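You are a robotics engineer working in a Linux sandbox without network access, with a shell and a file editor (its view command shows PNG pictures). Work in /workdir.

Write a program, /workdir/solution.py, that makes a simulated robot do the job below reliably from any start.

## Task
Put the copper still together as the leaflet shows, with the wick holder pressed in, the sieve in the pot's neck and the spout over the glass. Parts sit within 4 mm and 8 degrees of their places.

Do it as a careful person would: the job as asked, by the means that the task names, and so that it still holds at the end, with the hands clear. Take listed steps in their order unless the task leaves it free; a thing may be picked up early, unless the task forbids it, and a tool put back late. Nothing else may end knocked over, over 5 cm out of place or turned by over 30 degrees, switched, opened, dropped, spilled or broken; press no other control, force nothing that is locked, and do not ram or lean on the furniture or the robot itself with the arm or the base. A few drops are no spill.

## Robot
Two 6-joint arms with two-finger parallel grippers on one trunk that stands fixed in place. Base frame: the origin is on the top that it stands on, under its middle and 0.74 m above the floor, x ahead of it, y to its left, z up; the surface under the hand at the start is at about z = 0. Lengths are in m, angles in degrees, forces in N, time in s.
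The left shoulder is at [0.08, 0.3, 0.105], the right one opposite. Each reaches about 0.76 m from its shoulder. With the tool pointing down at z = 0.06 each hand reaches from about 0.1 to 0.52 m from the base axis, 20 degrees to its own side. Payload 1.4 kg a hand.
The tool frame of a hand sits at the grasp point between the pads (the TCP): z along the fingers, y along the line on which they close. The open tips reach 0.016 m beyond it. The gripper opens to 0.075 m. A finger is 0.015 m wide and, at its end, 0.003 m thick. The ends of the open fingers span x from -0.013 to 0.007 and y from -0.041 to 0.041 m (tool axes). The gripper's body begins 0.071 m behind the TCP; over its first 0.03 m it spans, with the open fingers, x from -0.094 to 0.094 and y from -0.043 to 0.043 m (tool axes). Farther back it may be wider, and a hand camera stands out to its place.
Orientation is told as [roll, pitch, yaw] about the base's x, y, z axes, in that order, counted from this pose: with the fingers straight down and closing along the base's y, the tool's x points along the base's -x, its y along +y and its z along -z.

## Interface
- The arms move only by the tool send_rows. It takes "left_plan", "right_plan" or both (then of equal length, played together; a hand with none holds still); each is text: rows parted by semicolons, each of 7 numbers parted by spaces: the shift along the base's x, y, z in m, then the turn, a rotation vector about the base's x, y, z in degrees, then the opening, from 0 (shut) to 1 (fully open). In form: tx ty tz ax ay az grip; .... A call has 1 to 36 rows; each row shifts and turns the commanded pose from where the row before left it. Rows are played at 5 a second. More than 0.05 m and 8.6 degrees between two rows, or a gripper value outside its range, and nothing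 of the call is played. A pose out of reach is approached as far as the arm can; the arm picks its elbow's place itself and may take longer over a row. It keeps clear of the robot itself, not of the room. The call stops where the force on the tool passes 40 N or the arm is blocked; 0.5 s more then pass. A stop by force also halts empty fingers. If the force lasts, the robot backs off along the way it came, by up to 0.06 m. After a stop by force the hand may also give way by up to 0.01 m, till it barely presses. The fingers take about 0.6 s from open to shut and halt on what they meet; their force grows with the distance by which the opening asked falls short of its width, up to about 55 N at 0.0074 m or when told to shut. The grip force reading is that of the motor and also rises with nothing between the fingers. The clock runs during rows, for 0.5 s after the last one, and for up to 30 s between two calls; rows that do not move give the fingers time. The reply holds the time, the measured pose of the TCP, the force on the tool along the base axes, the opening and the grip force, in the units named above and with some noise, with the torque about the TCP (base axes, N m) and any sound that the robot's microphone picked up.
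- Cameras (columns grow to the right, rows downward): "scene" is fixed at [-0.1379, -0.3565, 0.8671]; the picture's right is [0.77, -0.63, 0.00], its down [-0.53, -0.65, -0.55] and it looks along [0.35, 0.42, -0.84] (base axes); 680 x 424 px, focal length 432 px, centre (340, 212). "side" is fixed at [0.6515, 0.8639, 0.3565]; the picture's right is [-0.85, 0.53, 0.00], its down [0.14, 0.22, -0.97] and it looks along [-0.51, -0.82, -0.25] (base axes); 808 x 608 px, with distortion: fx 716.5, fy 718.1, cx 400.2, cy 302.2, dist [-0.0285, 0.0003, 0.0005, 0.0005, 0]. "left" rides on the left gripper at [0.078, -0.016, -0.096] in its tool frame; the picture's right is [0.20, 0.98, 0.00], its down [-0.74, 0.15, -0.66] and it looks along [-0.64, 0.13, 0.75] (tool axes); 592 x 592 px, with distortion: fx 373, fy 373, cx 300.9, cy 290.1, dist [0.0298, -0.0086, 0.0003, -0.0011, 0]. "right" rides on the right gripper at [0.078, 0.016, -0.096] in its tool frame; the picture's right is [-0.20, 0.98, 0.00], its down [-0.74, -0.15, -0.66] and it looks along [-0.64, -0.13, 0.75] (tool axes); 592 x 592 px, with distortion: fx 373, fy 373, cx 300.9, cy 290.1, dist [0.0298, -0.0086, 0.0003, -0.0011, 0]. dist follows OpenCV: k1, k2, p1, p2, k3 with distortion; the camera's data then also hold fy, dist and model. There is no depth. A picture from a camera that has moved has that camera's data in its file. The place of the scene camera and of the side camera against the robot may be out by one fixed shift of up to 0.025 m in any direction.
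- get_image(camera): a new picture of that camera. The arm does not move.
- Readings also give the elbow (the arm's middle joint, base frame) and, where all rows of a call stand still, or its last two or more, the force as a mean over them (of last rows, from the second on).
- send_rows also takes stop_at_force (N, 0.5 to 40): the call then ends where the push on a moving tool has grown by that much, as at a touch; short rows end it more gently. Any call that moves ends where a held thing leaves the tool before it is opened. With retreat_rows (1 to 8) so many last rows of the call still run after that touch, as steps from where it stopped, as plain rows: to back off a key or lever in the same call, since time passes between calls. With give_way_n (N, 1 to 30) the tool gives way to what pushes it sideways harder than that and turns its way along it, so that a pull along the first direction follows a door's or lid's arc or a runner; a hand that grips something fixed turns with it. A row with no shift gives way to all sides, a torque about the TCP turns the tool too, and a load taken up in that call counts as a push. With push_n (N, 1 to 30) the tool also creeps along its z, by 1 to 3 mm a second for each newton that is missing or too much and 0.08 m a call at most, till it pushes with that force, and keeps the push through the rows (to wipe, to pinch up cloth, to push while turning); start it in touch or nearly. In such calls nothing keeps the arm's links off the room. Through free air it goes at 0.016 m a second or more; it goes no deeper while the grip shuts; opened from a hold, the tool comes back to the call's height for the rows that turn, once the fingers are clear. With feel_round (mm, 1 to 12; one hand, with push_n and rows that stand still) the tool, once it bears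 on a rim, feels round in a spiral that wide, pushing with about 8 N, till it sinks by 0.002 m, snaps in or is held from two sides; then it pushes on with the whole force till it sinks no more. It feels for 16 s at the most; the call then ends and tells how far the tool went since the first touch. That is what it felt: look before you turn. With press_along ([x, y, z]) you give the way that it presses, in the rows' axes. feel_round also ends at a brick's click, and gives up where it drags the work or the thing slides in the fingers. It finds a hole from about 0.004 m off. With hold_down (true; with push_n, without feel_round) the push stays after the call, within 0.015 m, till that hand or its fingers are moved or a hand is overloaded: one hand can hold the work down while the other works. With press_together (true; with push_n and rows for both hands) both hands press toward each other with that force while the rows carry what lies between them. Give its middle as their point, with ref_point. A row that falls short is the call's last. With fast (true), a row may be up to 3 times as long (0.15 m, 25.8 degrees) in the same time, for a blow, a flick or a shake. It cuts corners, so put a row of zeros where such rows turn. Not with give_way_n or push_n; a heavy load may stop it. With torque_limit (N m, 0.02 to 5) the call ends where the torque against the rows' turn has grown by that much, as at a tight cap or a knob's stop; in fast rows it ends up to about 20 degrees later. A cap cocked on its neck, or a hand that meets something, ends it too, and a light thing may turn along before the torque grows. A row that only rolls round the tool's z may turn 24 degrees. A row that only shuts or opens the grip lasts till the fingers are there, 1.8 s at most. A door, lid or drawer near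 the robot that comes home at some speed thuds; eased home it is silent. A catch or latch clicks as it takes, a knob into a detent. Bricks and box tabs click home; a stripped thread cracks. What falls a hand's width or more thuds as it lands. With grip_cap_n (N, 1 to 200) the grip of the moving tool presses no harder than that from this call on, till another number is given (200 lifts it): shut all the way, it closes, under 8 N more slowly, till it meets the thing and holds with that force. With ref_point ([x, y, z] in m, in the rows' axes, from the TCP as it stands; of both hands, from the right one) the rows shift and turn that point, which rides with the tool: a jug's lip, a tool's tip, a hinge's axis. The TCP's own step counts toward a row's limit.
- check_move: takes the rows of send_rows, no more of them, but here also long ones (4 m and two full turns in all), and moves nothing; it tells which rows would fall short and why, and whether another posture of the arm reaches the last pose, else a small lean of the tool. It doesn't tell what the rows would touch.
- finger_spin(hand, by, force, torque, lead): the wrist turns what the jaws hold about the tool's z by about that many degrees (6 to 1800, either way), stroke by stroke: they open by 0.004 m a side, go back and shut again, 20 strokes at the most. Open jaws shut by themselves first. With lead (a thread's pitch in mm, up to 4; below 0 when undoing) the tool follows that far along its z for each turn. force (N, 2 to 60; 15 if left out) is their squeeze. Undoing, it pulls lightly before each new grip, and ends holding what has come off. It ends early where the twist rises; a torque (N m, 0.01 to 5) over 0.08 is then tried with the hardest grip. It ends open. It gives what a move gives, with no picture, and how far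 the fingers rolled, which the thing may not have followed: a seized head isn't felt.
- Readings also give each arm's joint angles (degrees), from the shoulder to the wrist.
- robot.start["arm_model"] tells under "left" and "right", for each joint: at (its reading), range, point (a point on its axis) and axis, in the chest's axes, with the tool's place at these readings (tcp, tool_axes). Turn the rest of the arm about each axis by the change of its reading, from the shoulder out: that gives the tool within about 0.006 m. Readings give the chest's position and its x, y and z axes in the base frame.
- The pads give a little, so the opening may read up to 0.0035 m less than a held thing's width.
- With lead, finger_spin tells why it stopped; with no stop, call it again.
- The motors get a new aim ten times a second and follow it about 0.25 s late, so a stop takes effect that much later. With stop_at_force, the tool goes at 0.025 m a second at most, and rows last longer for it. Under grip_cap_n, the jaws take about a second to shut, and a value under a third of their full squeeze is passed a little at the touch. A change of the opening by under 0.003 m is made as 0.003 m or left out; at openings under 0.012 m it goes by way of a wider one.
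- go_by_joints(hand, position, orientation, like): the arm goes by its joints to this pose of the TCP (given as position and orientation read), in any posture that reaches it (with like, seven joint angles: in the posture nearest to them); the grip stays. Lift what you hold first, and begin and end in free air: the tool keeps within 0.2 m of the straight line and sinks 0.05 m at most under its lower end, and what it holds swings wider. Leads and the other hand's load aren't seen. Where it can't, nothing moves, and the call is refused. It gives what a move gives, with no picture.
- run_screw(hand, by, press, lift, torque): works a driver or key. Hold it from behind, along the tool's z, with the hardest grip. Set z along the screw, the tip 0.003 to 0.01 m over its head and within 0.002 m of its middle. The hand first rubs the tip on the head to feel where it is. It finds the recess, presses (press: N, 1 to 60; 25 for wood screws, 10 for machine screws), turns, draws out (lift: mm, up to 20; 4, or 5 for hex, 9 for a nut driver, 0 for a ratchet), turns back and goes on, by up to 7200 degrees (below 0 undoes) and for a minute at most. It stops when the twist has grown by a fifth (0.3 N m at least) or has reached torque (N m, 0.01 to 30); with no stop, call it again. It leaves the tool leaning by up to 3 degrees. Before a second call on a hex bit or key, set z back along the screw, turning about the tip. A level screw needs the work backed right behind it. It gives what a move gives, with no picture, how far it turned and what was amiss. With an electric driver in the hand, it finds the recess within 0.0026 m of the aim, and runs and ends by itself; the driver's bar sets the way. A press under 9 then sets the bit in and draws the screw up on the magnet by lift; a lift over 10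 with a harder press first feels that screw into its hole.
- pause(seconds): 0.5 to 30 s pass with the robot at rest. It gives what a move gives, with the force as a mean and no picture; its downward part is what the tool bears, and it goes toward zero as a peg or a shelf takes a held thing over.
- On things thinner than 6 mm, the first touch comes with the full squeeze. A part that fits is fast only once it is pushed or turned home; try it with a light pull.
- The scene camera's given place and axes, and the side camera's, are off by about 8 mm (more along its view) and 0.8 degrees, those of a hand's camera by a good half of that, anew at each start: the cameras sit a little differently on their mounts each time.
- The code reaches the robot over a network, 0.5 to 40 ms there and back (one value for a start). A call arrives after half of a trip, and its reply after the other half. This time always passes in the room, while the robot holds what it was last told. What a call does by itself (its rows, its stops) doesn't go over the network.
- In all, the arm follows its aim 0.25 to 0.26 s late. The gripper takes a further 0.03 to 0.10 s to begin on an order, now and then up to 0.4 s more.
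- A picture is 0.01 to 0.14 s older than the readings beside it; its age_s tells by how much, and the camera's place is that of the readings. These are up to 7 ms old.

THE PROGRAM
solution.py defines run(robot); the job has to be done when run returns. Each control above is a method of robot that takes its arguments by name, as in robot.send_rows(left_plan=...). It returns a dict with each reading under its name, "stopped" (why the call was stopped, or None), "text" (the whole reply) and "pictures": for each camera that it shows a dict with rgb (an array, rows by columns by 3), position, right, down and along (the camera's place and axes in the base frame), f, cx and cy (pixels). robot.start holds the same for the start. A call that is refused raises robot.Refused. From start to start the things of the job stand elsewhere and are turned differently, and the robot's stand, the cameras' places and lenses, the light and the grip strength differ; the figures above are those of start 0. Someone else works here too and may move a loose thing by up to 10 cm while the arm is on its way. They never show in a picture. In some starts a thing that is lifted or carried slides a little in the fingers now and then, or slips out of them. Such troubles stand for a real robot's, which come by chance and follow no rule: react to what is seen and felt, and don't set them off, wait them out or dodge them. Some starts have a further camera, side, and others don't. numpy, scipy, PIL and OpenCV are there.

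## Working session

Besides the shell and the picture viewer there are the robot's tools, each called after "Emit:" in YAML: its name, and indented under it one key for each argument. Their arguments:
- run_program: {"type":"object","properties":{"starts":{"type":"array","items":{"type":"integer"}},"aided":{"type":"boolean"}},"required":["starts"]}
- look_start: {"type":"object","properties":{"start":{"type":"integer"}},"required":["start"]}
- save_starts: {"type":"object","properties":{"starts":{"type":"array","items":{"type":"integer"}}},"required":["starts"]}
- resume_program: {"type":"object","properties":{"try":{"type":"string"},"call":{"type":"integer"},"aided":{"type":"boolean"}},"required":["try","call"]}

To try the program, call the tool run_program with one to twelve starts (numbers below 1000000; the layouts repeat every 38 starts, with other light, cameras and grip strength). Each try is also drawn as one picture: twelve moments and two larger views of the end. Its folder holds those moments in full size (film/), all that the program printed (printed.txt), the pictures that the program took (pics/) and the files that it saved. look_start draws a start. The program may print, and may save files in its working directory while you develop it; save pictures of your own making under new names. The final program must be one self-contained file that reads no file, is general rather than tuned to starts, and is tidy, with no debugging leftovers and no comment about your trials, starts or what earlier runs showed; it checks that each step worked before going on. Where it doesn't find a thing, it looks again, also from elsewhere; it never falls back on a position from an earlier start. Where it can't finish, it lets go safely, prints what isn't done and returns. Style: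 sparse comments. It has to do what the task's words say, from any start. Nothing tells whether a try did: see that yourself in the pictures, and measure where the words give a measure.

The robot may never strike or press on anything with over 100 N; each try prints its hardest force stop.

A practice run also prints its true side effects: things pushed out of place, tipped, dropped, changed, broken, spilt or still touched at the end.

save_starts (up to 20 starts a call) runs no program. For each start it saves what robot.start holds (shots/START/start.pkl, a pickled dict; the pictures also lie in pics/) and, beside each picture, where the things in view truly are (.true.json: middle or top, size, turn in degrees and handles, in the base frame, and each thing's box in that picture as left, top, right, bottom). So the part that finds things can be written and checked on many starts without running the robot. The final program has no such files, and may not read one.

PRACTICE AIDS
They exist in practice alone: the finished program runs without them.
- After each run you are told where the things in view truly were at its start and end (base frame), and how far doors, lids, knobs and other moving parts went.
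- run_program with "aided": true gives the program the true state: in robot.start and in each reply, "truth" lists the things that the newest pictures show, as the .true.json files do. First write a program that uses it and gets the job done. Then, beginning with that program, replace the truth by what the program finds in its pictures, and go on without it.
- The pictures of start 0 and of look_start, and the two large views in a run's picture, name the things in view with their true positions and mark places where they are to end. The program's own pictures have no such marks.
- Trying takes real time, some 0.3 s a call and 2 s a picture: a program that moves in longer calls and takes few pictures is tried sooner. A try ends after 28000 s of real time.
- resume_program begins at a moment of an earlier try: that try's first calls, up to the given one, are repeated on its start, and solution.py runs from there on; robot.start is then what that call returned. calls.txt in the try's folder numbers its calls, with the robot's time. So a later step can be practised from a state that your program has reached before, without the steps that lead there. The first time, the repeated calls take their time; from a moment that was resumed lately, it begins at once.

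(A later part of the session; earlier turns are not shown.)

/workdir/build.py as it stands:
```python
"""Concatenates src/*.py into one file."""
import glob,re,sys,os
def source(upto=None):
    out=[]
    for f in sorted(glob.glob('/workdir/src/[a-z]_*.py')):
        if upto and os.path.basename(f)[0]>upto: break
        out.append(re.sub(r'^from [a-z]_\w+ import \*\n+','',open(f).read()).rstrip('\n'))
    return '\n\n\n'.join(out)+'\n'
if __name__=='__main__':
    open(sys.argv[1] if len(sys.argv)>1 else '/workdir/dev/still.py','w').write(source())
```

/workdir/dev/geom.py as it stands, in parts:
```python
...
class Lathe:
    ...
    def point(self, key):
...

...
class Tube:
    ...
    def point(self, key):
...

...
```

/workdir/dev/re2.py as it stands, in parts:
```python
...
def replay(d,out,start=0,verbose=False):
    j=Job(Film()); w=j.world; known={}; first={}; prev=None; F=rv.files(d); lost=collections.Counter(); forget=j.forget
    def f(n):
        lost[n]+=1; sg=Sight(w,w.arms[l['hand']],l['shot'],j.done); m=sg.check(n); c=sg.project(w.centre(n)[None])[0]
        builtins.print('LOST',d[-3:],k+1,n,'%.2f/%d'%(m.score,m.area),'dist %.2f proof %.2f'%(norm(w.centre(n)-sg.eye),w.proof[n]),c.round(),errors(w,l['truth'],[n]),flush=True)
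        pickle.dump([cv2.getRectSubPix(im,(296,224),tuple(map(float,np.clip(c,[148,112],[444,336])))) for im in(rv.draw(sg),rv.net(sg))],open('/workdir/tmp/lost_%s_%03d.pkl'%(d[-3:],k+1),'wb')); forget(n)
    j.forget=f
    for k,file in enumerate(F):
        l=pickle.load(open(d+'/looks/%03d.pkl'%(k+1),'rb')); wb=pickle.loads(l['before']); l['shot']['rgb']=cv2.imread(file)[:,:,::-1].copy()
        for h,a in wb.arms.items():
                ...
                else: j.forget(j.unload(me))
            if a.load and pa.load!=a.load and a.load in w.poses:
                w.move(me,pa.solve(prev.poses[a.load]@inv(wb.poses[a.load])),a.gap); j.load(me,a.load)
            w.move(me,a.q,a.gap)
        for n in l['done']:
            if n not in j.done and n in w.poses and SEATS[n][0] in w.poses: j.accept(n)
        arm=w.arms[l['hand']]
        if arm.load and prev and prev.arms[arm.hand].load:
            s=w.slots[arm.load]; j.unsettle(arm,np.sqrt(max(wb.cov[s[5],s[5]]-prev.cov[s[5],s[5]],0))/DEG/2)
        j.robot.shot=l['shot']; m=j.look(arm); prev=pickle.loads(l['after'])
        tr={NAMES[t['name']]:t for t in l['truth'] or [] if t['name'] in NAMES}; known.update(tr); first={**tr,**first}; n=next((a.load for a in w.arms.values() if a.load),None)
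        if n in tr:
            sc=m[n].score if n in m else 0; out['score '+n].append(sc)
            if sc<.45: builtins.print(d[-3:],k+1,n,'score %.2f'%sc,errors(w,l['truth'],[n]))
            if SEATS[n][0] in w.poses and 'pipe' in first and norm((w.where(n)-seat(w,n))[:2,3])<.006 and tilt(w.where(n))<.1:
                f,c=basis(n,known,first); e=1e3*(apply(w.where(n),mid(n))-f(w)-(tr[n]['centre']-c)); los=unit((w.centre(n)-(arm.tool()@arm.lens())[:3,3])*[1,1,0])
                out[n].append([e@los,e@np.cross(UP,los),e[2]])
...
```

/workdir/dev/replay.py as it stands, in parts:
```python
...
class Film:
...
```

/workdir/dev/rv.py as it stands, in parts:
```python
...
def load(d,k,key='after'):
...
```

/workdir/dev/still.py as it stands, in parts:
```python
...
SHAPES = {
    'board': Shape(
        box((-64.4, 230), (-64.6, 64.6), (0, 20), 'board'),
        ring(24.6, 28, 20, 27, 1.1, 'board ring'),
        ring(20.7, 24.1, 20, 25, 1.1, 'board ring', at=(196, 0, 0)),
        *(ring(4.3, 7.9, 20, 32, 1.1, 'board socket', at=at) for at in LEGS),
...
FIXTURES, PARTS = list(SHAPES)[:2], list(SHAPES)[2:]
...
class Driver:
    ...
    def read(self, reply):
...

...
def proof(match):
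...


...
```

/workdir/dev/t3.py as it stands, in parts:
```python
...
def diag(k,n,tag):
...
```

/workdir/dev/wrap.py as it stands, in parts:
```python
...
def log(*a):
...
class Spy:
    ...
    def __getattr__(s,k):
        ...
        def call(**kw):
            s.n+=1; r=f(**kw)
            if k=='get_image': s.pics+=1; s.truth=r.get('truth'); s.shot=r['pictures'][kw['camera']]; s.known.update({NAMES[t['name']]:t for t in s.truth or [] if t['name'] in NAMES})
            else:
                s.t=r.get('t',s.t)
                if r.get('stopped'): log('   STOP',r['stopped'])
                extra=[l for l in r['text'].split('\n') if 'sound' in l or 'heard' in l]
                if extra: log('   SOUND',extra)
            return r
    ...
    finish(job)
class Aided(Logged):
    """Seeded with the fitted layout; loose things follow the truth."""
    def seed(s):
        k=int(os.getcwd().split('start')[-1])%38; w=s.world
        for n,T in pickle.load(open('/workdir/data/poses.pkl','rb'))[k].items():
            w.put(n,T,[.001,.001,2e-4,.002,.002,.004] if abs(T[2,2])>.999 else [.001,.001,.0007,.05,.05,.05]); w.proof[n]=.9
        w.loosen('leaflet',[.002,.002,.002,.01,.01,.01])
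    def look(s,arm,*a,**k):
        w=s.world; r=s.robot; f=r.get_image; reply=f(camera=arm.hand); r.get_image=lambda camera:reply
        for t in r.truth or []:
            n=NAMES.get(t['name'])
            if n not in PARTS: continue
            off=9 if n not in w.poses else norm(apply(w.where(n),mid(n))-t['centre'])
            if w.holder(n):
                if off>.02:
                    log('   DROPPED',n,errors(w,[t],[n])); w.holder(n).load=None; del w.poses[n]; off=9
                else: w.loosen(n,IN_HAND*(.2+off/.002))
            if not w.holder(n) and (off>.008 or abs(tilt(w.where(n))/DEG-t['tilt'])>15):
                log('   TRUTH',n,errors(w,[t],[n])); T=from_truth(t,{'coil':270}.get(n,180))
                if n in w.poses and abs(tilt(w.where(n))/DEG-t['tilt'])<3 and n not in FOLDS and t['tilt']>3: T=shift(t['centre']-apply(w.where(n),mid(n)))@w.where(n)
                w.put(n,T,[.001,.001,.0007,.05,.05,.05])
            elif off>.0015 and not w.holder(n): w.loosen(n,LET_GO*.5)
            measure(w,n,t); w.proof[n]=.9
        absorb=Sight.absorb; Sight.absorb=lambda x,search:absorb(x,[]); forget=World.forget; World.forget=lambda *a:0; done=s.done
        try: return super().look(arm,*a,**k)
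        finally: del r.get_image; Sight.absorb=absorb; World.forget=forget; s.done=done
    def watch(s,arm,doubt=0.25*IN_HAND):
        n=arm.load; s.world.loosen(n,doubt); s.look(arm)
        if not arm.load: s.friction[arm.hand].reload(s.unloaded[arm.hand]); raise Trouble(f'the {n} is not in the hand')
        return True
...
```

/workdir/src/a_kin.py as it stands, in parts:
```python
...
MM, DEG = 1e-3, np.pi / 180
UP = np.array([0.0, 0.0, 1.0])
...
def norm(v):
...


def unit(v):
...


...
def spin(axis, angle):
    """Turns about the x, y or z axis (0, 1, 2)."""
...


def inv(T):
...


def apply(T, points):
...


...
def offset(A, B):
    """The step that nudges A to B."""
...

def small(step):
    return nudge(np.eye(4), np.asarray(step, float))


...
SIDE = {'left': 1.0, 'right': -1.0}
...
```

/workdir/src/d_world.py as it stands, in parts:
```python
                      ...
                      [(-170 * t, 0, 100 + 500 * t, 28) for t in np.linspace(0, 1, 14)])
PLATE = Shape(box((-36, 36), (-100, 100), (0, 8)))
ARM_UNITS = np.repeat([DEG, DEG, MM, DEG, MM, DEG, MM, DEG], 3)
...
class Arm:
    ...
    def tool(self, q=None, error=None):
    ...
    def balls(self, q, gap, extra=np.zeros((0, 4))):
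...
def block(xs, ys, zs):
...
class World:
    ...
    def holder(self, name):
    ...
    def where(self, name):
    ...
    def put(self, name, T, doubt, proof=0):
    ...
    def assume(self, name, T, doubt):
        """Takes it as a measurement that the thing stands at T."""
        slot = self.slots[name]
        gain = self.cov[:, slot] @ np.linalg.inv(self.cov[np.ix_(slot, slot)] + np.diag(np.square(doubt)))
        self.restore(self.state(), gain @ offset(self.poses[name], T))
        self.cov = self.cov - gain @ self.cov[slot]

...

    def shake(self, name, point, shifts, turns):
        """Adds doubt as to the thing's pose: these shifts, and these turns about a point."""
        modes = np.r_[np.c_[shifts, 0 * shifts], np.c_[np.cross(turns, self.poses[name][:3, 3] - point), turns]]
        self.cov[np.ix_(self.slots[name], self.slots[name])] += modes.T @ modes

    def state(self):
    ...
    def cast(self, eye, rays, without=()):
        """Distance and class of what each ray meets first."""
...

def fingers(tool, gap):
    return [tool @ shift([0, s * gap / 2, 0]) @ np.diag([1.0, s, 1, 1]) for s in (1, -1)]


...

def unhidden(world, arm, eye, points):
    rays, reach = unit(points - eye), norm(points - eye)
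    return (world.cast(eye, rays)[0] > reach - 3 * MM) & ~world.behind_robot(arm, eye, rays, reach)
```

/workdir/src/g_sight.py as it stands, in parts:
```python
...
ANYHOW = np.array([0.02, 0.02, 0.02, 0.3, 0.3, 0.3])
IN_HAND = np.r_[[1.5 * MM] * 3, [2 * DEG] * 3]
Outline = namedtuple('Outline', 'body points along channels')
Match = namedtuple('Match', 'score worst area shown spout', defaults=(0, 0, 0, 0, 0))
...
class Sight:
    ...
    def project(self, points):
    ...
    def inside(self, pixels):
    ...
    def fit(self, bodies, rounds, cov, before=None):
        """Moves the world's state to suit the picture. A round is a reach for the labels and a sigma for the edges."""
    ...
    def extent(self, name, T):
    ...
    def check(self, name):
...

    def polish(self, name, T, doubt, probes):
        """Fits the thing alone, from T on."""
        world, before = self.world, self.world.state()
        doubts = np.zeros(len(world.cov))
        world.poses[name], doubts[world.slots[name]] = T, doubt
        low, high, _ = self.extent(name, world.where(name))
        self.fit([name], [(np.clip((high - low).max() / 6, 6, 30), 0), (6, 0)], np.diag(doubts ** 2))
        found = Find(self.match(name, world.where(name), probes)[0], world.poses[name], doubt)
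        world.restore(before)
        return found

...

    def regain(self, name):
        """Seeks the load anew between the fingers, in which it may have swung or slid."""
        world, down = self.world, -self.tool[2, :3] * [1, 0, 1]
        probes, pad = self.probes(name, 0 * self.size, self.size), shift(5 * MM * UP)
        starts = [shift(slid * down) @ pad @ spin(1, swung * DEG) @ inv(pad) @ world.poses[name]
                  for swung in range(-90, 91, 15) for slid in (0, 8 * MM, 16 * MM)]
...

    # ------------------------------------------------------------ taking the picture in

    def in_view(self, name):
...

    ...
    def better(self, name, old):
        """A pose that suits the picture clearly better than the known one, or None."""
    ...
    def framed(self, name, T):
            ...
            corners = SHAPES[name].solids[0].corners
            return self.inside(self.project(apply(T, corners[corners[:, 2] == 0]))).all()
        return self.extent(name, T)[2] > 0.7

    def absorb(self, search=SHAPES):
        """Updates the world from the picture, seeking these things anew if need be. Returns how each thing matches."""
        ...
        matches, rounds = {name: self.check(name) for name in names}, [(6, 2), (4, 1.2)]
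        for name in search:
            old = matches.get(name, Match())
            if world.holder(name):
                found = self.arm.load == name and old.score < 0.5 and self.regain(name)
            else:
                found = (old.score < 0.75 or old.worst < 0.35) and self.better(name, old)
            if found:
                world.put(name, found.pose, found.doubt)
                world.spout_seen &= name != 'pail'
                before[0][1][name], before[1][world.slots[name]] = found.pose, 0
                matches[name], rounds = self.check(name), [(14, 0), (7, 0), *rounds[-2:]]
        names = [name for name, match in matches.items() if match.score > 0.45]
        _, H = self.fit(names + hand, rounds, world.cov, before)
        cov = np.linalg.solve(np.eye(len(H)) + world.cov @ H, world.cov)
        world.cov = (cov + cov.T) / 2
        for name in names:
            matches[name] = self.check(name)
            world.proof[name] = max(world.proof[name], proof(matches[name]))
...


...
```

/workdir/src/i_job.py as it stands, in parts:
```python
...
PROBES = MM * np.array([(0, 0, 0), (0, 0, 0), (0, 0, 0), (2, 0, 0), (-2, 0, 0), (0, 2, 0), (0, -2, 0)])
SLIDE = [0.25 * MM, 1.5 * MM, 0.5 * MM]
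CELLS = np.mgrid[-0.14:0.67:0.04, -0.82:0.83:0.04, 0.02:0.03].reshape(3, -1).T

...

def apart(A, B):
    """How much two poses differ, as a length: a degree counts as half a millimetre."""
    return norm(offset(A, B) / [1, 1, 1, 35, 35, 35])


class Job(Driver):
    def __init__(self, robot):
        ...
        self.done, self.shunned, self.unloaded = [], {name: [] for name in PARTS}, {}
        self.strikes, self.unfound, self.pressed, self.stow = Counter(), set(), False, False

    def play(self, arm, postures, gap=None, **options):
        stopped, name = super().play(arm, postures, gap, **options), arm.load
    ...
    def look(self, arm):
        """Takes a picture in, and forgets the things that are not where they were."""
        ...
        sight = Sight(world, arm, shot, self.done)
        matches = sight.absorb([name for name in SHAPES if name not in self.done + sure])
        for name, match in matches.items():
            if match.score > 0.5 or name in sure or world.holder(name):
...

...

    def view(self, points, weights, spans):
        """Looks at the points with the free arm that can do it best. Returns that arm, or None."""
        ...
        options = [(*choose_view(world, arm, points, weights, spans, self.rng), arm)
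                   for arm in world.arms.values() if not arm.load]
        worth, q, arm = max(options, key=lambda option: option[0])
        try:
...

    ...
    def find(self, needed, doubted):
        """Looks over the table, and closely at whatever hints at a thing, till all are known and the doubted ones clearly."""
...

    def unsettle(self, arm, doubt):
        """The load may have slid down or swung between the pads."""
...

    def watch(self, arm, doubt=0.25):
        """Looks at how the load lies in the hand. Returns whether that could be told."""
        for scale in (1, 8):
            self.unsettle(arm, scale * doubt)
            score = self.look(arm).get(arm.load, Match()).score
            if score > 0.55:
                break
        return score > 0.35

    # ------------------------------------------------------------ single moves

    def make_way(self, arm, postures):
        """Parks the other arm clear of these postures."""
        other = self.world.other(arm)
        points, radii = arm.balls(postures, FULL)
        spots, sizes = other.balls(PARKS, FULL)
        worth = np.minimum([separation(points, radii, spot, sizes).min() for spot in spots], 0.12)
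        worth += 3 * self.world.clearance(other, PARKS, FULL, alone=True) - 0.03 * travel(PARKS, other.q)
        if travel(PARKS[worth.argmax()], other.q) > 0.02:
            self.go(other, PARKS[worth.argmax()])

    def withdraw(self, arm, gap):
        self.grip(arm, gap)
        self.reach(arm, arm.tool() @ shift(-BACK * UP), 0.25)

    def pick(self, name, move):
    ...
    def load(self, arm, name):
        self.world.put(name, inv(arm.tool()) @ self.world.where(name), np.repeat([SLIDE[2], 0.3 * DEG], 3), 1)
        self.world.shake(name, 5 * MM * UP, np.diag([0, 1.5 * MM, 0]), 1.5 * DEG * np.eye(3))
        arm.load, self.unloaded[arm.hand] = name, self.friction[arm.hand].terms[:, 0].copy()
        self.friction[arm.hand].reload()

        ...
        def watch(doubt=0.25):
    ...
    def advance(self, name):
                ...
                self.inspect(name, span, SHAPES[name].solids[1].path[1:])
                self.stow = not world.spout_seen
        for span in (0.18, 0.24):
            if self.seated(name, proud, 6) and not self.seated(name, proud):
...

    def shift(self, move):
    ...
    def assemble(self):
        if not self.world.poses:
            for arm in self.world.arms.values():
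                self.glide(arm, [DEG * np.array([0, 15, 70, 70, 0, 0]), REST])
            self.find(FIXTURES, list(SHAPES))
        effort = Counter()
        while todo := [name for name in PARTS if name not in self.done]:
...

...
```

```bash
cd /workdir/dev; grep -n -A190 'ADVANCE dome' ../runs/025_start197/log.txt | cut -c1-170 | grep -E 'dome|plan' | sed -n 12,70p; python3 rv.py 025_start196 80,83,84,104 both glass 100
```

```text
195-!! the dome has slipped out of the hand
196:ADVANCE dome call 328 t 537 cpu 144
279-  pic 193 c490 l 0.7s dome:0.63/9054 | colu[-6.   1.6 -0.2]/0.1(0.0) dome[-13.6  -0.1   5.6]/76.6(108.0)
280-  plan dome left w 19 gap 33 d 4 seat lean 64 60 0.1s
281-  pick dome 
282-  pic 194 c493 l 0.6s dome:0.64/11739 | colu[-6.   1.6 -0.2]/0.1(0.0) dome[-15.   -0.1   5.6]/76.3(108.0)
283-  pic 195 c495 l 0.7s dome:0.59/21398 | colu[-6.   1.6 -0.2]/0.1(0.0) dome[-14.9  -0.2   5.4]/76.5(108.0)
284-  pic 196 c498 l 0.8s dome:0.67/31131 | colu[-6.   1.6 -0.2]/0.1(0.0) dome[-15.3  -0.5   5.6]/76.4(108.0)
285-!! the fingers missed the dome
286:ADVANCE dome call 503 t 913 cpu 228
287-  pic 197 c505 l 0.6s dome:0.36/13050 | colu[-6.   1.6 -0.2]/0.1(0.0) dome[-30.3  -2.5   5.6]/76.4(108.0)
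288-  pic 198 c507 l 0.7s dome:0.62/11568 | colu[-6.1  1.6 -0.2]/0.1(0.0) dome[-16.9   0.8   9.2]/71.8(108.0)
289-  plan dome left w 19 gap 33 d 4 seat lean 68 60 0.1s
290-  pick dome 
291-  pic 199 c510 l 0.7s dome:0.49/10859 | colu[-6.1  1.6 -0.2]/0.1(0.0) dome[-15.5   1.6   6.3]/72.6(108.0)
292-  pic 200 c512 l 0.7s dome:0.43/19844 | colu[-6.1  1.6 -0.2]/0.1(0.0) dome[-15.5   1.6   6.3]/72.6(108.0)
293-  pic 201 c516 l 0.7s dome:0.34/32087 | colu[-6.1  1.6 -0.2]/0.1(0.0) dome[-15.5   1.6   6.3]/72.6(108.0)
294-!! the fingers missed the dome
295:ADVANCE dome call 522 t 945 cpu 232
296-  pic 202 c524 l 0.6s dome:0.62/12480 | colu[-6.1  1.6 -0.2]/0.1(0.0) dome[-13.    0.3   8.3]/63.8(108.0)
297-  plan dome left w 19 gap 33 d 4 seat lean 71 60 0.1s
298-  pick dome 
299-  pic 203 c526 l 0.6s dome:0.37/10591 | colu[-6.1  1.6 -0.2]/0.1(0.0) dome[-13.    0.3   8.3]/63.8(108.0)
300-  pic 204 c528 l 0.7s dome:0.44/18598 | colu[-6.1  1.6 -0.2]/0.1(0.0) dome[-13.    0.3   8.3]/63.8(108.0)
301-  pic 205 c534 l 0.5s dome:0.40/31347 | colu[-6.1  1.6 -0.2]/0.1(0.0) dome[-13.    0.3   8.3]/63.8(108.0)
302-!! the fingers missed the dome
303:ADVANCE dome call 543 t 973 cpu 234
304-  pic 206 c545 l 0.6s dome:0.45/12308 | colu[-6.1  1.6 -0.2]/0.1(0.0) dome[-16.    3.3   7.3]/63.8(108.0)
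305-  pic 207 c547 l 0.6s dome:0.47/12243 | colu[-6.1  1.6 -0.2]/0.1(0.0) dome[-13.7   0.7   7.5]/60.4(108.0)
306-  pic 208 c549 l 0.7s dome:0.41/10828 | colu[-6.1  1.6 -0.2]/0.1(0.0) dome[-13.7   0.7   7.5]/60.4(108.0)
307-  pic 209 c551 l 0.7s dome:0.30/9966 | colu[-6.1  1.6 -0.2]/0.1(0.0) dome[-13.7   0.7   7.5]/60.4(108.0)
308-  pic 210 c553 l 0.9s dome:0.48/10373 | colu[-6.1  1.6 -0.2]/0.1(0.0) dome[-14.    0.8   6.2]/60.6(108.0)
309-  forget dome
310-  pic 211 c555 l 0.8s dome:0.10/9854 | colu[-6.1  1.6 -0.2]/0.1(0.0)
317-  pic 218 c569 l 0.6s boar:0.41/1139 dome:0.63/1440 | colu[-6.1  1.6 -0.2]/0.1(0.0) dome[-15.2 -15.1   2.7]/81.7(108.0)
318-  plan dome left w 59 gap 73 d 2 seat lean 22 60 0.1s
319-  pick dome 
320-  pic 219 c572 l 0.7s dome:0.38/9104 | colu[-6.1  1.6 -0.2]/0.1(0.0) dome[-15.2 -15.1   2.7]/81.7(108.0)
321-  pic 220 c574 l 0.7s dome:0.40/16515 | colu[-6.1  1.6 -0.2]/0.1(0.0) dome[-15.2 -15.1   2.6]/81.7(108.0)
322-  pic 221 c580 l 0.6s dome:0.40/25520 | colu[-6.1  1.6 -0.2]/0.1(0.0) dome[-15.2 -15.1   2.6]/81.7(108.0)
323-  pic 222 c588 l 0.2s dome:0.40/27078 | colu[-6.1  1.6 -0.2]/0.1(0.0) dome[-15.8 -13.6   3.8]/80.7(109.0)
324-  pic 223 c589 l 0.2s dome:0.39/27471 | colu[-6.1  1.6 -0.2]/0.1(0.0) dome[-15.8 -14.    5.9]/81.8(109.0)
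325:ADVANCE dome call 589 t 1034 cpu 248
326-  plan dome left w 62 gap 75 d 0 seat lean None 62 0.0s
327-  insert dome 
328-  pic 224 c593 l 0.5s pot:0.24/7205 colu:0.02/439 dome:0.28/27536 | colu[-6.1  1.6 -0.2]/0.1(0.0) dome[-12.1   7.7  16.3]/2.8(132.0)
329-  pic 225 c594 l 0.7s pot:0.23/7112 colu:0.01/217 dome:0.27/28034 | colu[-6.1  1.6 -0.2]/0.1(0.0) dome[-12.2   7.8  16.3]/2.8(132.0)
330-!! cannot tell how the dome lies in the hand
331:ADVANCE dome call 594 t 1047 cpu 249
332-  plan dome left w 62 gap 75 d 0 seat lean None 62 0.2s
333-  insert dome 
334-  pic 226 c596 l 0.5s pot:0.30/7933 colu:0.01/326 dome:0.31/26511 | colu[-6.1  0.6 -0.2]/0.1(0.0) dome[-12.7   7.   17. ]/1.2(134.0)
335-  pic 227 c597 l 0.5s pot:0.33/8026 colu:0.02/459 dome:0.28/30269 | colu[-6.1  0.6 -0.2]/0.1(0.0) dome[-12.8   7.   16.9]/1.2(134.0)
336-!! cannot tell how the dome lies in the hand
337:ADVANCE dome call 597 t 1050 cpu 250
338-  plan dome left w 62 gap 75 d 0 seat lean None 62 0.2s
339-  insert dome 
340-  pic 228 c599 l 0.5s pot:0.33/8243 colu:0.01/326 dome:0.29/28135 | colu[-6.1  0.6 -0.2]/0.1(0.0) dome[-12.4   7.2  16.9]/0.8(134.0)
341-  pic 229 c600 l 0.5s pot:0.31/7678 colu:0.01/196 dome:0.30/28724 | colu[-6.1  0.6 -0.2]/0.1(0.0) dome[-12.3   7.3  16.9]/0.8(134.0)
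```

View /workdir/tmp/a.jpg

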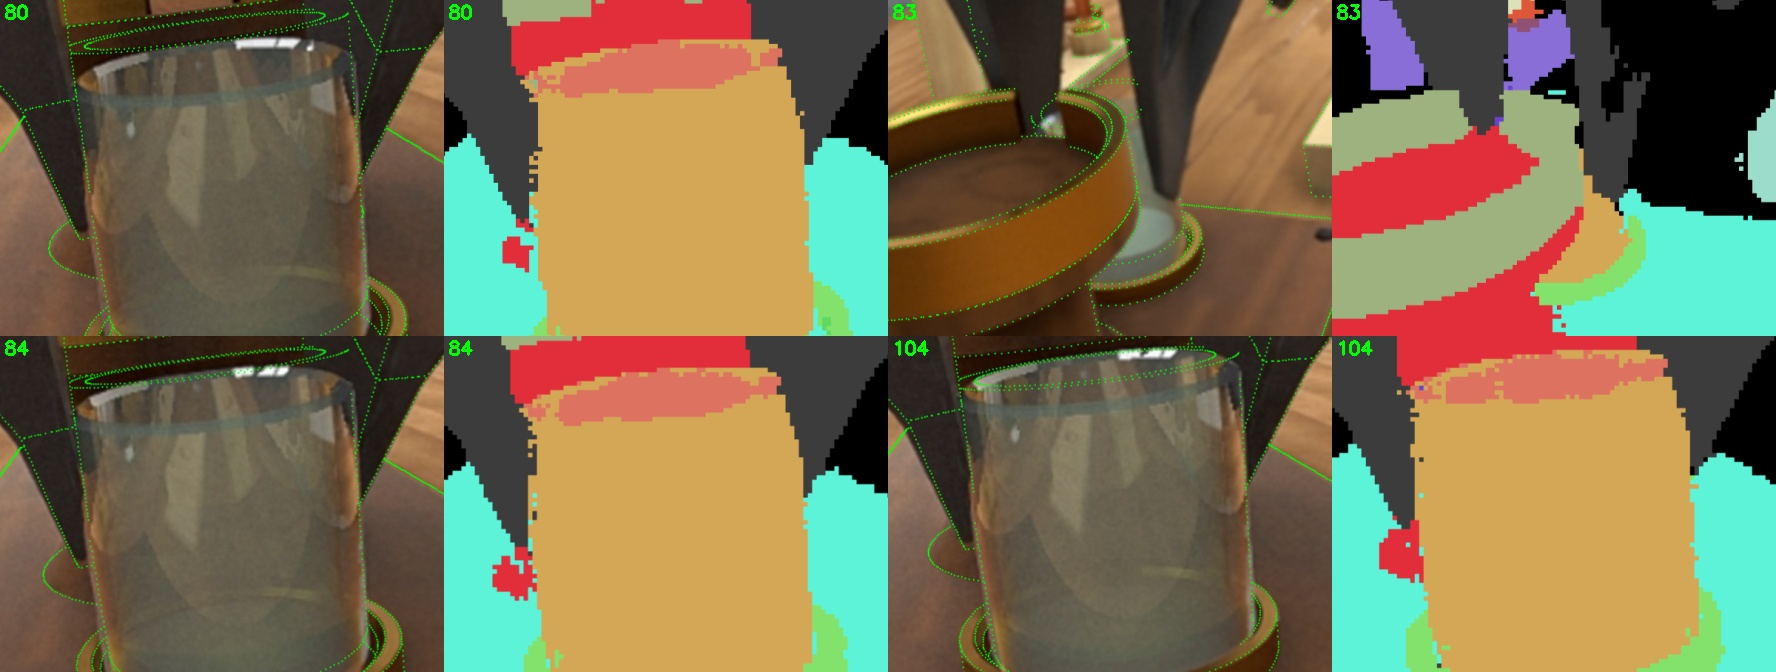

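```bash
cd /workdir/dev; cat > t11.py <<'EOF'
from rv import *
for r in sys.argv[1:]:
    d=glob.glob('/workdir/runs/*'+r)[-1]; last=None
    for k in range(1,52):
        w=pickle.loads(pickle.load(open(d+'/looks/%03d.pkl'%k,'rb'))['after'])
        s=([n for n in SHAPES if n not in w.poses],{n:round(float(p),2) for n,p in w.proof.items() if p<.55})
        if s!=last: print(r[-3:],k,s)
        last=s
EOF
python3 t11.py 025_start194 025_start197 025_start199 025_start201; grep -n -i 'reach' ../runs/025_start199/calls.txt | head -3; head -8 ../runs/025_start199/calls.txt | cut -c1-300
```

```text
194 1 (['leaflet', 'burner', 'wick', 'trivet', 'pot', 'column', 'dome', 'pipe', 'thermometer'], {})
194 2 (['leaflet', 'burner', 'wick', 'pot', 'column', 'pipe', 'thermometer'], {})
194 3 (['leaflet', 'wick', 'column', 'pipe', 'thermometer'], {})
194 4 (['leaflet', 'wick', 'pipe', 'thermometer'], {})
194 6 (['leaflet', 'wick'], {})
194 7 (['leaflet'], {})
194 21 ([], {'leaflet': 0.49})
197 1 (['board', 'leaflet', 'burner', 'wick', 'trivet', 'pot', 'column', 'dome'], {})
197 2 (['leaflet', 'burner', 'wick', 'trivet', 'pot', 'column', 'dome'], {})
197 3 (['leaflet', 'burner', 'wick', 'column'], {})
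197 4 (['leaflet', 'wick', 'column'], {})
197 6 (['leaflet', 'wick'], {})
197 13 (['wick'], {'leaflet': 0.41})
197 14 (['wick'], {'leaflet': 0.52})
197 15 ([], {'leaflet': 0.52})
199 1 (['burner', 'wick', 'trivet', 'pot', 'sieve', 'dome', 'glass', 'pipe', 'thermometer'], {'leaflet': 0.45, 'pail': 0.45})
199 2 (['burner', 'wick', 'trivet', 'sieve', 'glass', 'pipe', 'thermometer'], {'leaflet': 0.45, 'pail': 0.45})
199 3 (['burner', 'wick', 'trivet', 'sieve', 'thermometer'], {'leaflet': 0.45})
199 4 (['wick', 'thermometer'], {'leaflet': 0.45})
199 5 (['wick', 'thermometer'], {'leaflet': 0.52})
199 6 (['thermometer'], {'leaflet': 0.52})
199 7 ([], {'leaflet': 0.52})
199 38 ([], {})
201 1 (['wick', 'trivet', 'pot', 'sieve', 'dome', 'coil', 'pipe'], {'leaflet': 0.45})
201 2 (['wick', 'trivet', 'pot', 'sieve', 'dome', 'coil'], {'leaflet': 0.45})
201 3 (['wick', 'trivet', 'sieve', 'dome', 'coil'], {'leaflet': 0.45})
201 4 (['wick', 'trivet', 'sieve', 'dome'], {'leaflet': 0.45})
201 5 (['wick', 'trivet', 'sieve'], {'leaflet': 0.45})
201 6 (['wick'], {'leaflet': 0.45})
201 7 ([], {'leaflet': 0.45})
201 37 ([], {})
201 51 ([], {'column': 0.37})
1 2.4 s send_rows
2 4.7 s send_rows
3 8.7 s send_rows
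4 8.7 s get_image
5 13.5 s send_rows
6 13.5 s get_image
7 16.9 s send_rows
8 16.9 s get_image
```

```bash
cd /workdir; python3 - <<'EOF'
import re
def sub(f,a,b,n=1):
    s=open(f).read(); assert s.count(a)>=1,(f,a); assert n!=1 or s.count(a)==1,(f,a,s.count(a)); open(f,'w').write(s.replace(a,b))
g='src/g_sight.py'
sub(g,'''    def polish(self, name, T, doubt, probes):
        """Fits the thing alone, from T on."""
        world, before = self.world, self.world.state()
        doubts = np.zeros(len(world.cov))
        world.poses[name], doubts[world.slots[name]] = T, doubt
        low, high, _ = self.extent(name, world.where(name))
        self.fit([name], [(np.clip((high - low).max() / 6, 6, 30), 0), (6, 0)], np.diag(doubts ** 2))
''','''    def polish(self, name, T, doubt, probes, modes=None):
        """Fits the thing alone, from T on. It may move by its doubt, or else in the given ways."""
        world, before, cov = self.world, self.world.state(), 0 * self.world.cov
        world.poses[name], cov[world.block(name)] = T, np.diag(doubt ** 2) if modes is None else modes.T @ modes
        low, high, _ = self.extent(name, world.where(name))
        self.fit([name], [(np.clip((high - low).max() / 6, 6, 30), 0), (6, 0)], cov)
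''')
s=open(g).read(); a=s.index('    def regain('); b=s.index('    # ------------------------------------------------------------ taking the picture in')
s=s[:a]+'''    def regain(self, name, old):
        """Seeks the load anew between the fingers, in which it may have swung or slid. Returns a better pose, or None."""
        world, down, starts = self.world, -self.tool[2, :3] * [1, 0, 1], [self.world.poses[name]]
        probes = self.probes(name, *(self.extent(name, world.where(name))[:2] if old.score > 0.5 else (0 * self.size, self.size)))
        if old.score <= 0.5:
            starts = [shift(slid * down + PADS) @ spin(1, swung * DEG) @ shift(-PADS) @ starts[0]
                      for swung in range(-90, 91, 15) for slid in (0, 8 * MM, 16 * MM)]
            starts.sort(key=lambda T: -self.match(name, self.tool @ T, probes)[0].score)
        best = max((self.polish(name, T, None, probes, play(T, self.tool, 2 if old.score > 0.5 else 5)) for T in starts[:4]),
                   key=lambda find: find.match.score)
        now = self.match(name, world.where(name), probes)[0].score
        return best.pose if best.match.score > max(now + 0.02 + 0.1 * (1 - now), 0.55) else None

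'''+s[b:]
open(g,'w').write(s)
sub(g,'''            return self.inside(self.project(apply(T, corners[corners[:, 2] == 0]))).all()
''','''            corners = apply(T, corners[corners[:, 2] == 0] + 0.02 * UP)
            return (self.inside(self.project(corners)) & unhidden(self.world, self.arm, self.eye, corners, [name])).any()
''')
s=open(g).read(); a=s.index("        for name in search:\n"); b=s.index("        names = [name for name, match in matches.items() if match.score > 0.45]")
s=s[:a]+'''        for name in search:
            old, slot = matches.get(name, Match()), world.slots[name]
            if name == self.arm.load and old.score < 0.9 and (T := self.regain(name, old)) is not None:
                before[1][slot] = step = offset(before[0][1][name], T)
                modes = np.r_[[2 * step], play(T, self.tool, norm(step * [1, 1, 1, 0.03, 0.03, 0.03]) / (10 * MM))]
                world.cov[world.block(name)] += modes.T @ modes
                world.poses[name] = T
            elif not world.holder(name) and (old.score < 0.75 or old.worst < 0.35) and (found := self.better(name, old)):
                world.put(name, found.pose, found.doubt * [10, 10, 1, 1, 1, 1])
                world.spout_seen &= name != 'pail'
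                before[0][1][name], before[1][slot], rounds = found.pose, 0, [(14, 0), (7, 0), *rounds[-2:]]
                if name == 'board':
                    before, _ = self.fit([name, *hand], [(40, 0), (25, 0)], world.cov, before)
            else:
                continue
            matches[name] = self.check(name)
'''+s[b:]
open(g,'w').write(s)
sub(g,"IN_HAND = np.r_[[1.5 * MM] * 3, [2 * DEG] * 3]\n","")
d='src/d_world.py'
sub(d,'''    def shake(self, name, point, shifts, turns):
        """Adds doubt as to the thing's pose: these shifts, and these turns about a point."""
        modes = np.r_[np.c_[shifts, 0 * shifts], np.c_[np.cross(turns, self.poses[name][:3, 3] - point), turns]]
        self.cov[np.ix_(self.slots[name], self.slots[name])] += modes.T @ modes
''','''    def block(self, name):
        return np.ix_(self.slots[name], self.slots[name])

    def shake(self, name, modes):
        """Adds doubt as to the thing's pose: it may have made any of these steps."""
        self.cov[self.block(name)] += modes.T @ modes
''')
sub(d,"self.cov[np.ix_(slot, slot)] + np.diag","self.cov[self.block(name)] + np.diag")
sub(d,'''def fingers(tool, gap):''','''def about_pads(T, shifts, turns):
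    """Steps for a held thing at T: these shifts, and these turns about the middle of the pads."""
    return np.r_[np.c_[shifts, 0 * shifts], np.c_[np.cross(turns, T[:3, 3] - PADS), turns]]


def play(T, tool, size):
    """How a held thing may move between the pads: chiefly by sliding down and by swinging."""
    slides = np.r_[0.25 * MM * np.eye(3), 1.5 * MM * tool[2:3, :3] * [1, 0, 1]]
    return size * about_pads(T, slides, DEG * np.diag([1.2, 2, 1.2]))


def fingers(tool, gap):''')
sub(d,"PLATE = Shape","PADS = 5 * MM * UP\nPLATE = Shape")
sub(d,'''def unhidden(world, arm, eye, points):
    rays, reach = unit(points - eye), norm(points - eye)
    return (world.cast(eye, rays)[0] > reach - 3 * MM)''','''def unhidden(world, arm, eye, points, without=()):
    rays, reach = unit(points - eye), norm(points - eye)
    return (world.cast(eye, rays, without)[0] > reach - 6 * MM)''')
sub(g,'''                modes = np.r_[[2 * step], play(T, self.tool, norm(step * [1, 1, 1, 0.03, 0.03, 0.03]) / (10 * MM))]
                world.cov[world.block(name)] += modes.T @ modes
''','''                world.shake(name, np.r_[[2 * step], play(T, self.tool, apart(T, before[0][1][name]) / (5 * MM))])
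''')
j='src/i_job.py'
ap='''def apart(A, B):
    """How much two poses differ, as a length: a degree counts as half a millimetre."""
    return norm(offset(A, B) / [1, 1, 1, 35, 35, 35])


'''
sub(j,ap,''); sub('src/a_kin.py','def small(step):',ap+'def small(step):')
sub(j,"SLIDE = [0.25 * MM, 1.5 * MM, 0.5 * MM]\n","")
s=open(j).read(); a=s.index("    def unsettle("); b=s.index("    # ------------------------------------------------------------ single moves")
s=s[:a]+'''    def watch(self, arm, doubt=0.25):
        """Looks at how the load lies in the hand. Returns whether that could be told."""
        for scale in (1, 8):
            self.world.shake(arm.load, play(self.world.poses[arm.load], arm.tool(), scale * doubt))
            score = self.look(arm).get(arm.load, Match()).score
            if score > 0.55:
                break
        return score > 0.45

    def calibrate(self, arm):
        """Looks at the board till it is clear how the hand truly points."""
        world, good = self.world, 0
        for _ in range(12):
            points = CELLS[norm(CELLS - [0.33, 0, 0]) < 0.25]
            if 'board' in world.poses:
                points = apply(world.poses['board'], SHAPES['board'].balls[:, :3])
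            weights = self.rng.random(len(points)) ** 4
            if self.view(points, weights, np.full(len(points), 0.4 - 0.08 * good), [arm]):
                match = self.matches.get('board', Match())
                good += match.score > 0.75 and match.area > 10000
            if good == 2:
                break
        self.trusted.add(arm.hand)

'''+s[b:]
open(j,'w').write(s)
sub(j,'''        self.world.put(name, inv(arm.tool()) @ self.world.where(name), np.repeat([SLIDE[2], 0.3 * DEG], 3), 1)
        self.world.shake(name, 5 * MM * UP, np.diag([0, 1.5 * MM, 0]), 1.5 * DEG * np.eye(3))
''','''        T = inv(arm.tool()) @ self.world.where(name)
        self.world.put(name, T, np.repeat([0.5 * MM, 0.3 * DEG], 3), 1)
        self.world.shake(name, about_pads(T, np.diag([0, 1.5 * MM, 0]), 1.5 * DEG * np.eye(3)))
''')
sub(j,"        self.strikes, self.unfound, self.pressed, self.stow = Counter(), set(), False, False\n","        self.strikes, self.unfound, self.pressed, self.stow = Counter(), set(), False, False\n        self.matches, self.trusted = {}, set()\n")
sub(j,"        matches = sight.absorb([name for name in SHAPES if name not in self.done + sure])\n","        sought = SHAPES if arm.hand in self.trusted else FIXTURES\n        self.matches = matches = sight.absorb([name for name in sought if name not in self.done + sure])\n")
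sub(j,'''    def view(self, points, weights, spans):''','''    def view(self, points, weights, spans, arms=None):''')
sub(j,"for arm in world.arms.values() if not arm.load]\n        worth","for arm in arms or world.arms.values() if not arm.load]\n        worth")
sub(j,'''            self.find(FIXTURES, list(SHAPES))
''','''            for arm in self.world.arms.values():
                self.calibrate(arm)
            self.find(FIXTURES, PARTS)
''')
sub(j,'''                self.stow = not world.spout_seen
''','''                self.stow = not world.spout_seen and self.rng.random() < 0.5
''')
w='dev/wrap.py'
sub(w,"                extra=[l","                if 'out of reach' in r['text']: log('   REACH',[l for l in r['text'].split('\\n') if 'reach' in l][0][:300],[(np.array(r[h+'_joint angles'])).round().tolist() for h in SIDE])\n                extra=[l")
s=open(w).read(); a=s.index('class Aided'); open(w,'w').write(s[:a])
sub('dev/re2.py',"j.unsettle(arm,np.sqrt(max(wb.cov[s[5],s[5]]-prev.cov[s[5],s[5]],0))/DEG/2)","w.shake(arm.load,play(w.poses[arm.load],arm.tool(),np.sqrt(max(wb.cov[s[5],s[5]]-prev.cov[s[5],s[5]],0))/DEG/1.2))")
sub('dev/re2.py',"j=Job(Film()); w=j.world;","j=Job(Film()); j.trusted=set(SIDE); w=j.world;")
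EOF
grep -n "def play\|play" src/*.py | head -30; cat dev/replay.py | head -30
```

```text
src/d_world.py:252:def play(T, tool, size):
src/e_motion.py:63:    def play(self, arm, postures, gap=None, **options):
src/e_motion.py:96:        stopped = self.play(arm, rows, gap)
src/e_motion.py:124:        stopped = self.play(arm, [self.aimed(arm)] * 3, gap, **options)
src/g_sight.py:381:        best = max((self.polish(name, T, None, probes, play(T, self.tool, 2 if old.score > 0.5 else 5)) for T in starts[:4]),
src/g_sight.py:461:                world.shake(name, np.r_[[2 * step], play(T, self.tool, apart(T, before[0][1][name]) / (5 * MM))])
src/h_plan.py:136:Care = namedtuple('Care', 'play clearance room')
src/h_plan.py:145:    return min(max(width, 10 * MM) + care.play, FULL)
src/i_job.py:24:    def play(self, arm, postures, gap=None, **options):
src/i_job.py:25:        stopped, name = super().play(arm, postures, gap, **options), arm.load
src/i_job.py:112:            self.world.shake(arm.load, play(self.world.poses[arm.load], arm.tool(), scale * doubt))
src/i_job.py:318:            self.play(arm, arm.solve(shift(np.linspace(0, step, 4)[[1, 2, 3, 3]]) @ arm.tool(self.aimed(arm))))
"""replay.py RUN[:count] ...: takes a run's pictures in again, from nothing"""
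from wrap import *
import rv,sys
class Film:
    Refused=Exception
    def __init__(s): s.start=Fake().start
    def get_image(s,camera): return {'pictures':{camera:s.shot}}
def frames(d):
    if os.path.exists(d+'/log.pkl'):
        import label
        for l in label.shots(d): yield l['hand'],l['q'],l['gap'],l['pic'],l['truth']
    else:
        for k,f in enumerate(rv.files(d)):
            l=pickle.load(open(d+'/looks/%03d.pkl'%(k+1),'rb')); w=pickle.loads(l['before']); l['shot']['rgb']=cv2.imread(f)[:,:,::-1].copy()
            yield l['hand'],{h:a.q for h,a in w.arms.items()},{h:a.gap for h,a in w.arms.items()},l['shot'],l['truth']
def replay(d,count,verbose=False):
    j=Job(Film()); w=j.world; known={}; ims=[]; t0=time.process_time()
    for k,(hand,q,gap,shot,truth) in enumerate(frames(d)):
        if k>=count: break
        for h,a in w.arms.items(): w.move(a,q[h],gap[h])
        j.robot.shot=shot; old=set(w.poses); m=j.look(w.arms[hand]); known.update({NAMES[t['name']]:t for t in truth or [] if t['name'] in NAMES})
        if verbose:
            builtins.print(k+1,hand[0],' '.join('%s%s:%.2f/%d'%('+'*(n not in old),n[:4],v.score,v.area) for n,v in m.items() if v.area>50),'LOST' if old-set(w.poses) else '',old-set(w.poses) or '')
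            if k<9: ims.append(rv.draw(Sight(w,w.arms[hand],shot))[::-1,::-1].copy())
    lf=known.get('leaflet')
    builtins.print(d[-11:],'%.0fs'%(time.process_time()-t0),'missing',[n for n in SHAPES if n not in w.poses],'off',align(w,known),'leaf',lf and 'leaflet' in w.poses and (1e3*(w.poses['leaflet'][:2,3]-lf['centre'][:2])).round(),'pipe',errors(w,known.values(),['pipe']),flush=True)
    if ims: rv.mont.mont(ims,3,'/workdir/tmp/a.jpg',(592,448))
if __name__=='__main__':
    for a in sys.argv[1:]:
        a,_,c=a.partition(':'); replay(glob.glob('/workdir/runs/*'+a)[-1],int(c or 99),len(sys.argv)==2)
```

```bash
cd /workdir; sed -i 's/^def play(T, tool, size)/def wobble(T, tool, size)/' src/d_world.py; sed -i 's/ play(T, self.tool/ wobble(T, self.tool/' src/g_sight.py; sed -i 's/, play(self.world.poses/, wobble(self.world.poses/' src/i_job.py; sed -i 's/,play(w.poses/,wobble(w.poses/' dev/re2.py; sed -i 's/j=Job(Film()); w=j.world; known={}; ims/j=Job(Film()); j.trusted=set(SIDE); w=j.world; known={}; ims/' dev/replay.py; python3 build.py; cd dev; python3 replay.py 025_start202:8 025_start194:8 025_start197:8 025_start199:8 025_start201:8 025_start191:6 025_start193:8 025_start196:8
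```

```text
25_start202 8s missing ['wick', 'sieve', 'thermometer'] off pot 4/0 dome 3/0 glas 3/0 pail 17/0 coil 4/-0 pipe 4/0 leaf [-16.   1.] pipe pipe[-16.2  -0.4  -0.2]/0.2(0.0)
25_start194 8s missing [] off burn 4/0 pail 4/0 leaf [3. 7.] pipe pipe[ 4.1  4.5 -0.9]/0.4(0.0)
25_start197 7s missing ['wick'] off glas 3/0 pail 23/0 pipe 3/0 ther 24/-180 leaf [-2. -2.] pipe pipe[-1.8 -1.8 -0.6]/0.3(0.0)
25_start199 6s missing [] off pot 5/0 siev 3/0 colu 4/0 dome 4/0 glas 3/0 pail 23/0 coil 3/-0 ther 3/0 leaf [-7.  2.] pipe pipe[-6.9  2.3 -0.5]/0.4(0.0)
25_start201 8s missing [] off pot 3/0 siev 4/0 pail 7/0 coil 3/0 leaf [ 7. -5.] pipe pipe[ 3.9 -4.7 -0.1]/0.1(0.0)
25_start191 5s missing [] off triv 3/0 dome 3/0 leaf [-4. -2.] pipe pipe[-6.6 -2.4 -0.4]/0.3(0.0)
25_start193 7s missing ['pipe'] off pot 3/0 coil 3/1 leaf [ 1. -1.] pipe 
25_start196 8s missing [] off pot 5/0 leaf [ 1. -3.] pipe pipe[ 1.5 -2.5 -0.6]/0.3(0.0)
```

```bash
cd /workdir/dev; timeout 560 python3 re2.py 025_start196 025_start191 025_start199
```

```text
196 83 glass score 0.42 glas[ 4.1 -1.9  1.3]/4.6(4.0)
196 85 glass score 0.41 glas[ 4.3 -0.9  0.8]/4.8(4.0)
196 87 glass score 0.40 glas[ 4.1 -2.3  1.4]/5.1(4.0)
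196 89 glass score 0.40 glas[ 4.5 -1.2  0. ]/5.6(5.0)
196 91 glass score 0.36 glas[ 5.1 -3.   0.9]/6.1(6.0)
196 93 glass score 0.25 glas[ 4.3 -2.   0.1]/6.5(6.0)
196 95 glass score 0.36 glas[ 4.8 -1.4  0.9]/5.6(5.0)
196 97 glass score 0.35 glas[ 4.5 -1.2 -0. ]/5.2(5.0)
196 99 glass score 0.32 glas[ 4.4 -2.   0.8]/5.0(5.0)
196 101 glass score 0.30 glas[ 5.1 -2.6  0.4]/5.0(5.0)
196 103 glass score 0.31 glas[ 4.4 -3.4  0.6]/5.2(5.0)
196 105 glass score 0.38 glas[ 4.1 -2.9  1.1]/4.5(4.0)
191 129 thermometer score 0.01 ther[-3.2 -2.4 -0.5]/0.5(1.0)
191 131 thermometer score 0.00 ther[-3.5 -2.1  0.5]/0.3(0.0)
199 61 wick score 0.30 wick[-3.7  1.5 -0.3]/0.1(1.0)
199 63 wick score 0.32 wick[-4.   2.1  0.2]/0.3(2.0)
199 165 thermometer score 0.44 ther[-11.7   0.8  -0.2]/2.4(4.0)
199 170 thermometer score 0.04 ther[0.2 5.3 0.2]/0.4(4.0)
199 172 thermometer score 0.03 ther[-0.9  5.2 -0.5]/1.8(6.0)
199 174 thermometer score 0.07 ther[-0.6  5.2 -0.8]/0.1(4.0)
199 176 thermometer score 0.02 ther[-1.   4.9  0.2]/0.3(4.0)
burner        9 mean [-0.   0.5  0.3] rms [0.6 0.7 0.5] max [1.1 1.1 1. ] score 0.86 0.92
wick         12 mean [ 0.7 -0.4 -0.2] rms [1.3 0.5 0.4] max [2.9 1.  0.8] score 0.30 0.79
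trivet       13 mean [ 0.6  0.4 -0.1] rms [0.7 0.6 0.4] max [1.6 1.2 0.8] score 0.60 0.86
pot           9 mean [ 0.4  0.  -0.1] rms [0.6 0.5 0.4] max [1.2 0.8 0.9] score 0.95 0.96
sieve         9 mean [0.5 0.4 0. ] rms [0.8 0.7 0.5] max [1.2 1.6 0.9] score 0.86 0.89
column        9 mean [0.2 0.4 0.1] rms [0.4 0.6 0.5] max [0.7 1.  0.8] score 0.88 0.92
dome          9 mean [ 0.6 -0.4 -0.1] rms [0.7 0.8 0.3] max [1.3 1.3 0.5] score 0.88 0.91
glass        32 mean [ 0.2 -0.1  0.3] rms [0.9 0.4 1. ] max [2.3 0.9 1.8] score 0.25 0.85
pail          4 mean [-0.1  0.   0.1] rms [0.6 0.1 0.4] max [1.1 0.1 0.6] score 0.86 0.95
coil          9 mean [-0.8 -0.5  1.2] rms [0.9 0.6 1.3] max [1.5 1.  1.8] score 0.52 0.62
pipe         27 mean [ 0.2 -0.2  0.4] rms [1.3 0.6 0.9] max [2.8 1.4 2.2] score 0.53 0.75
thermometer  17 mean [2.2 0.9 0.5] rms [3.5 2.5 0.7] max [6.1 5.7 1. ] score 0.00 0.70
all rms [1.43, 0.99, 0.74] [{}, {}, {}] [  -0.    0. -117. -117.] 343s
```

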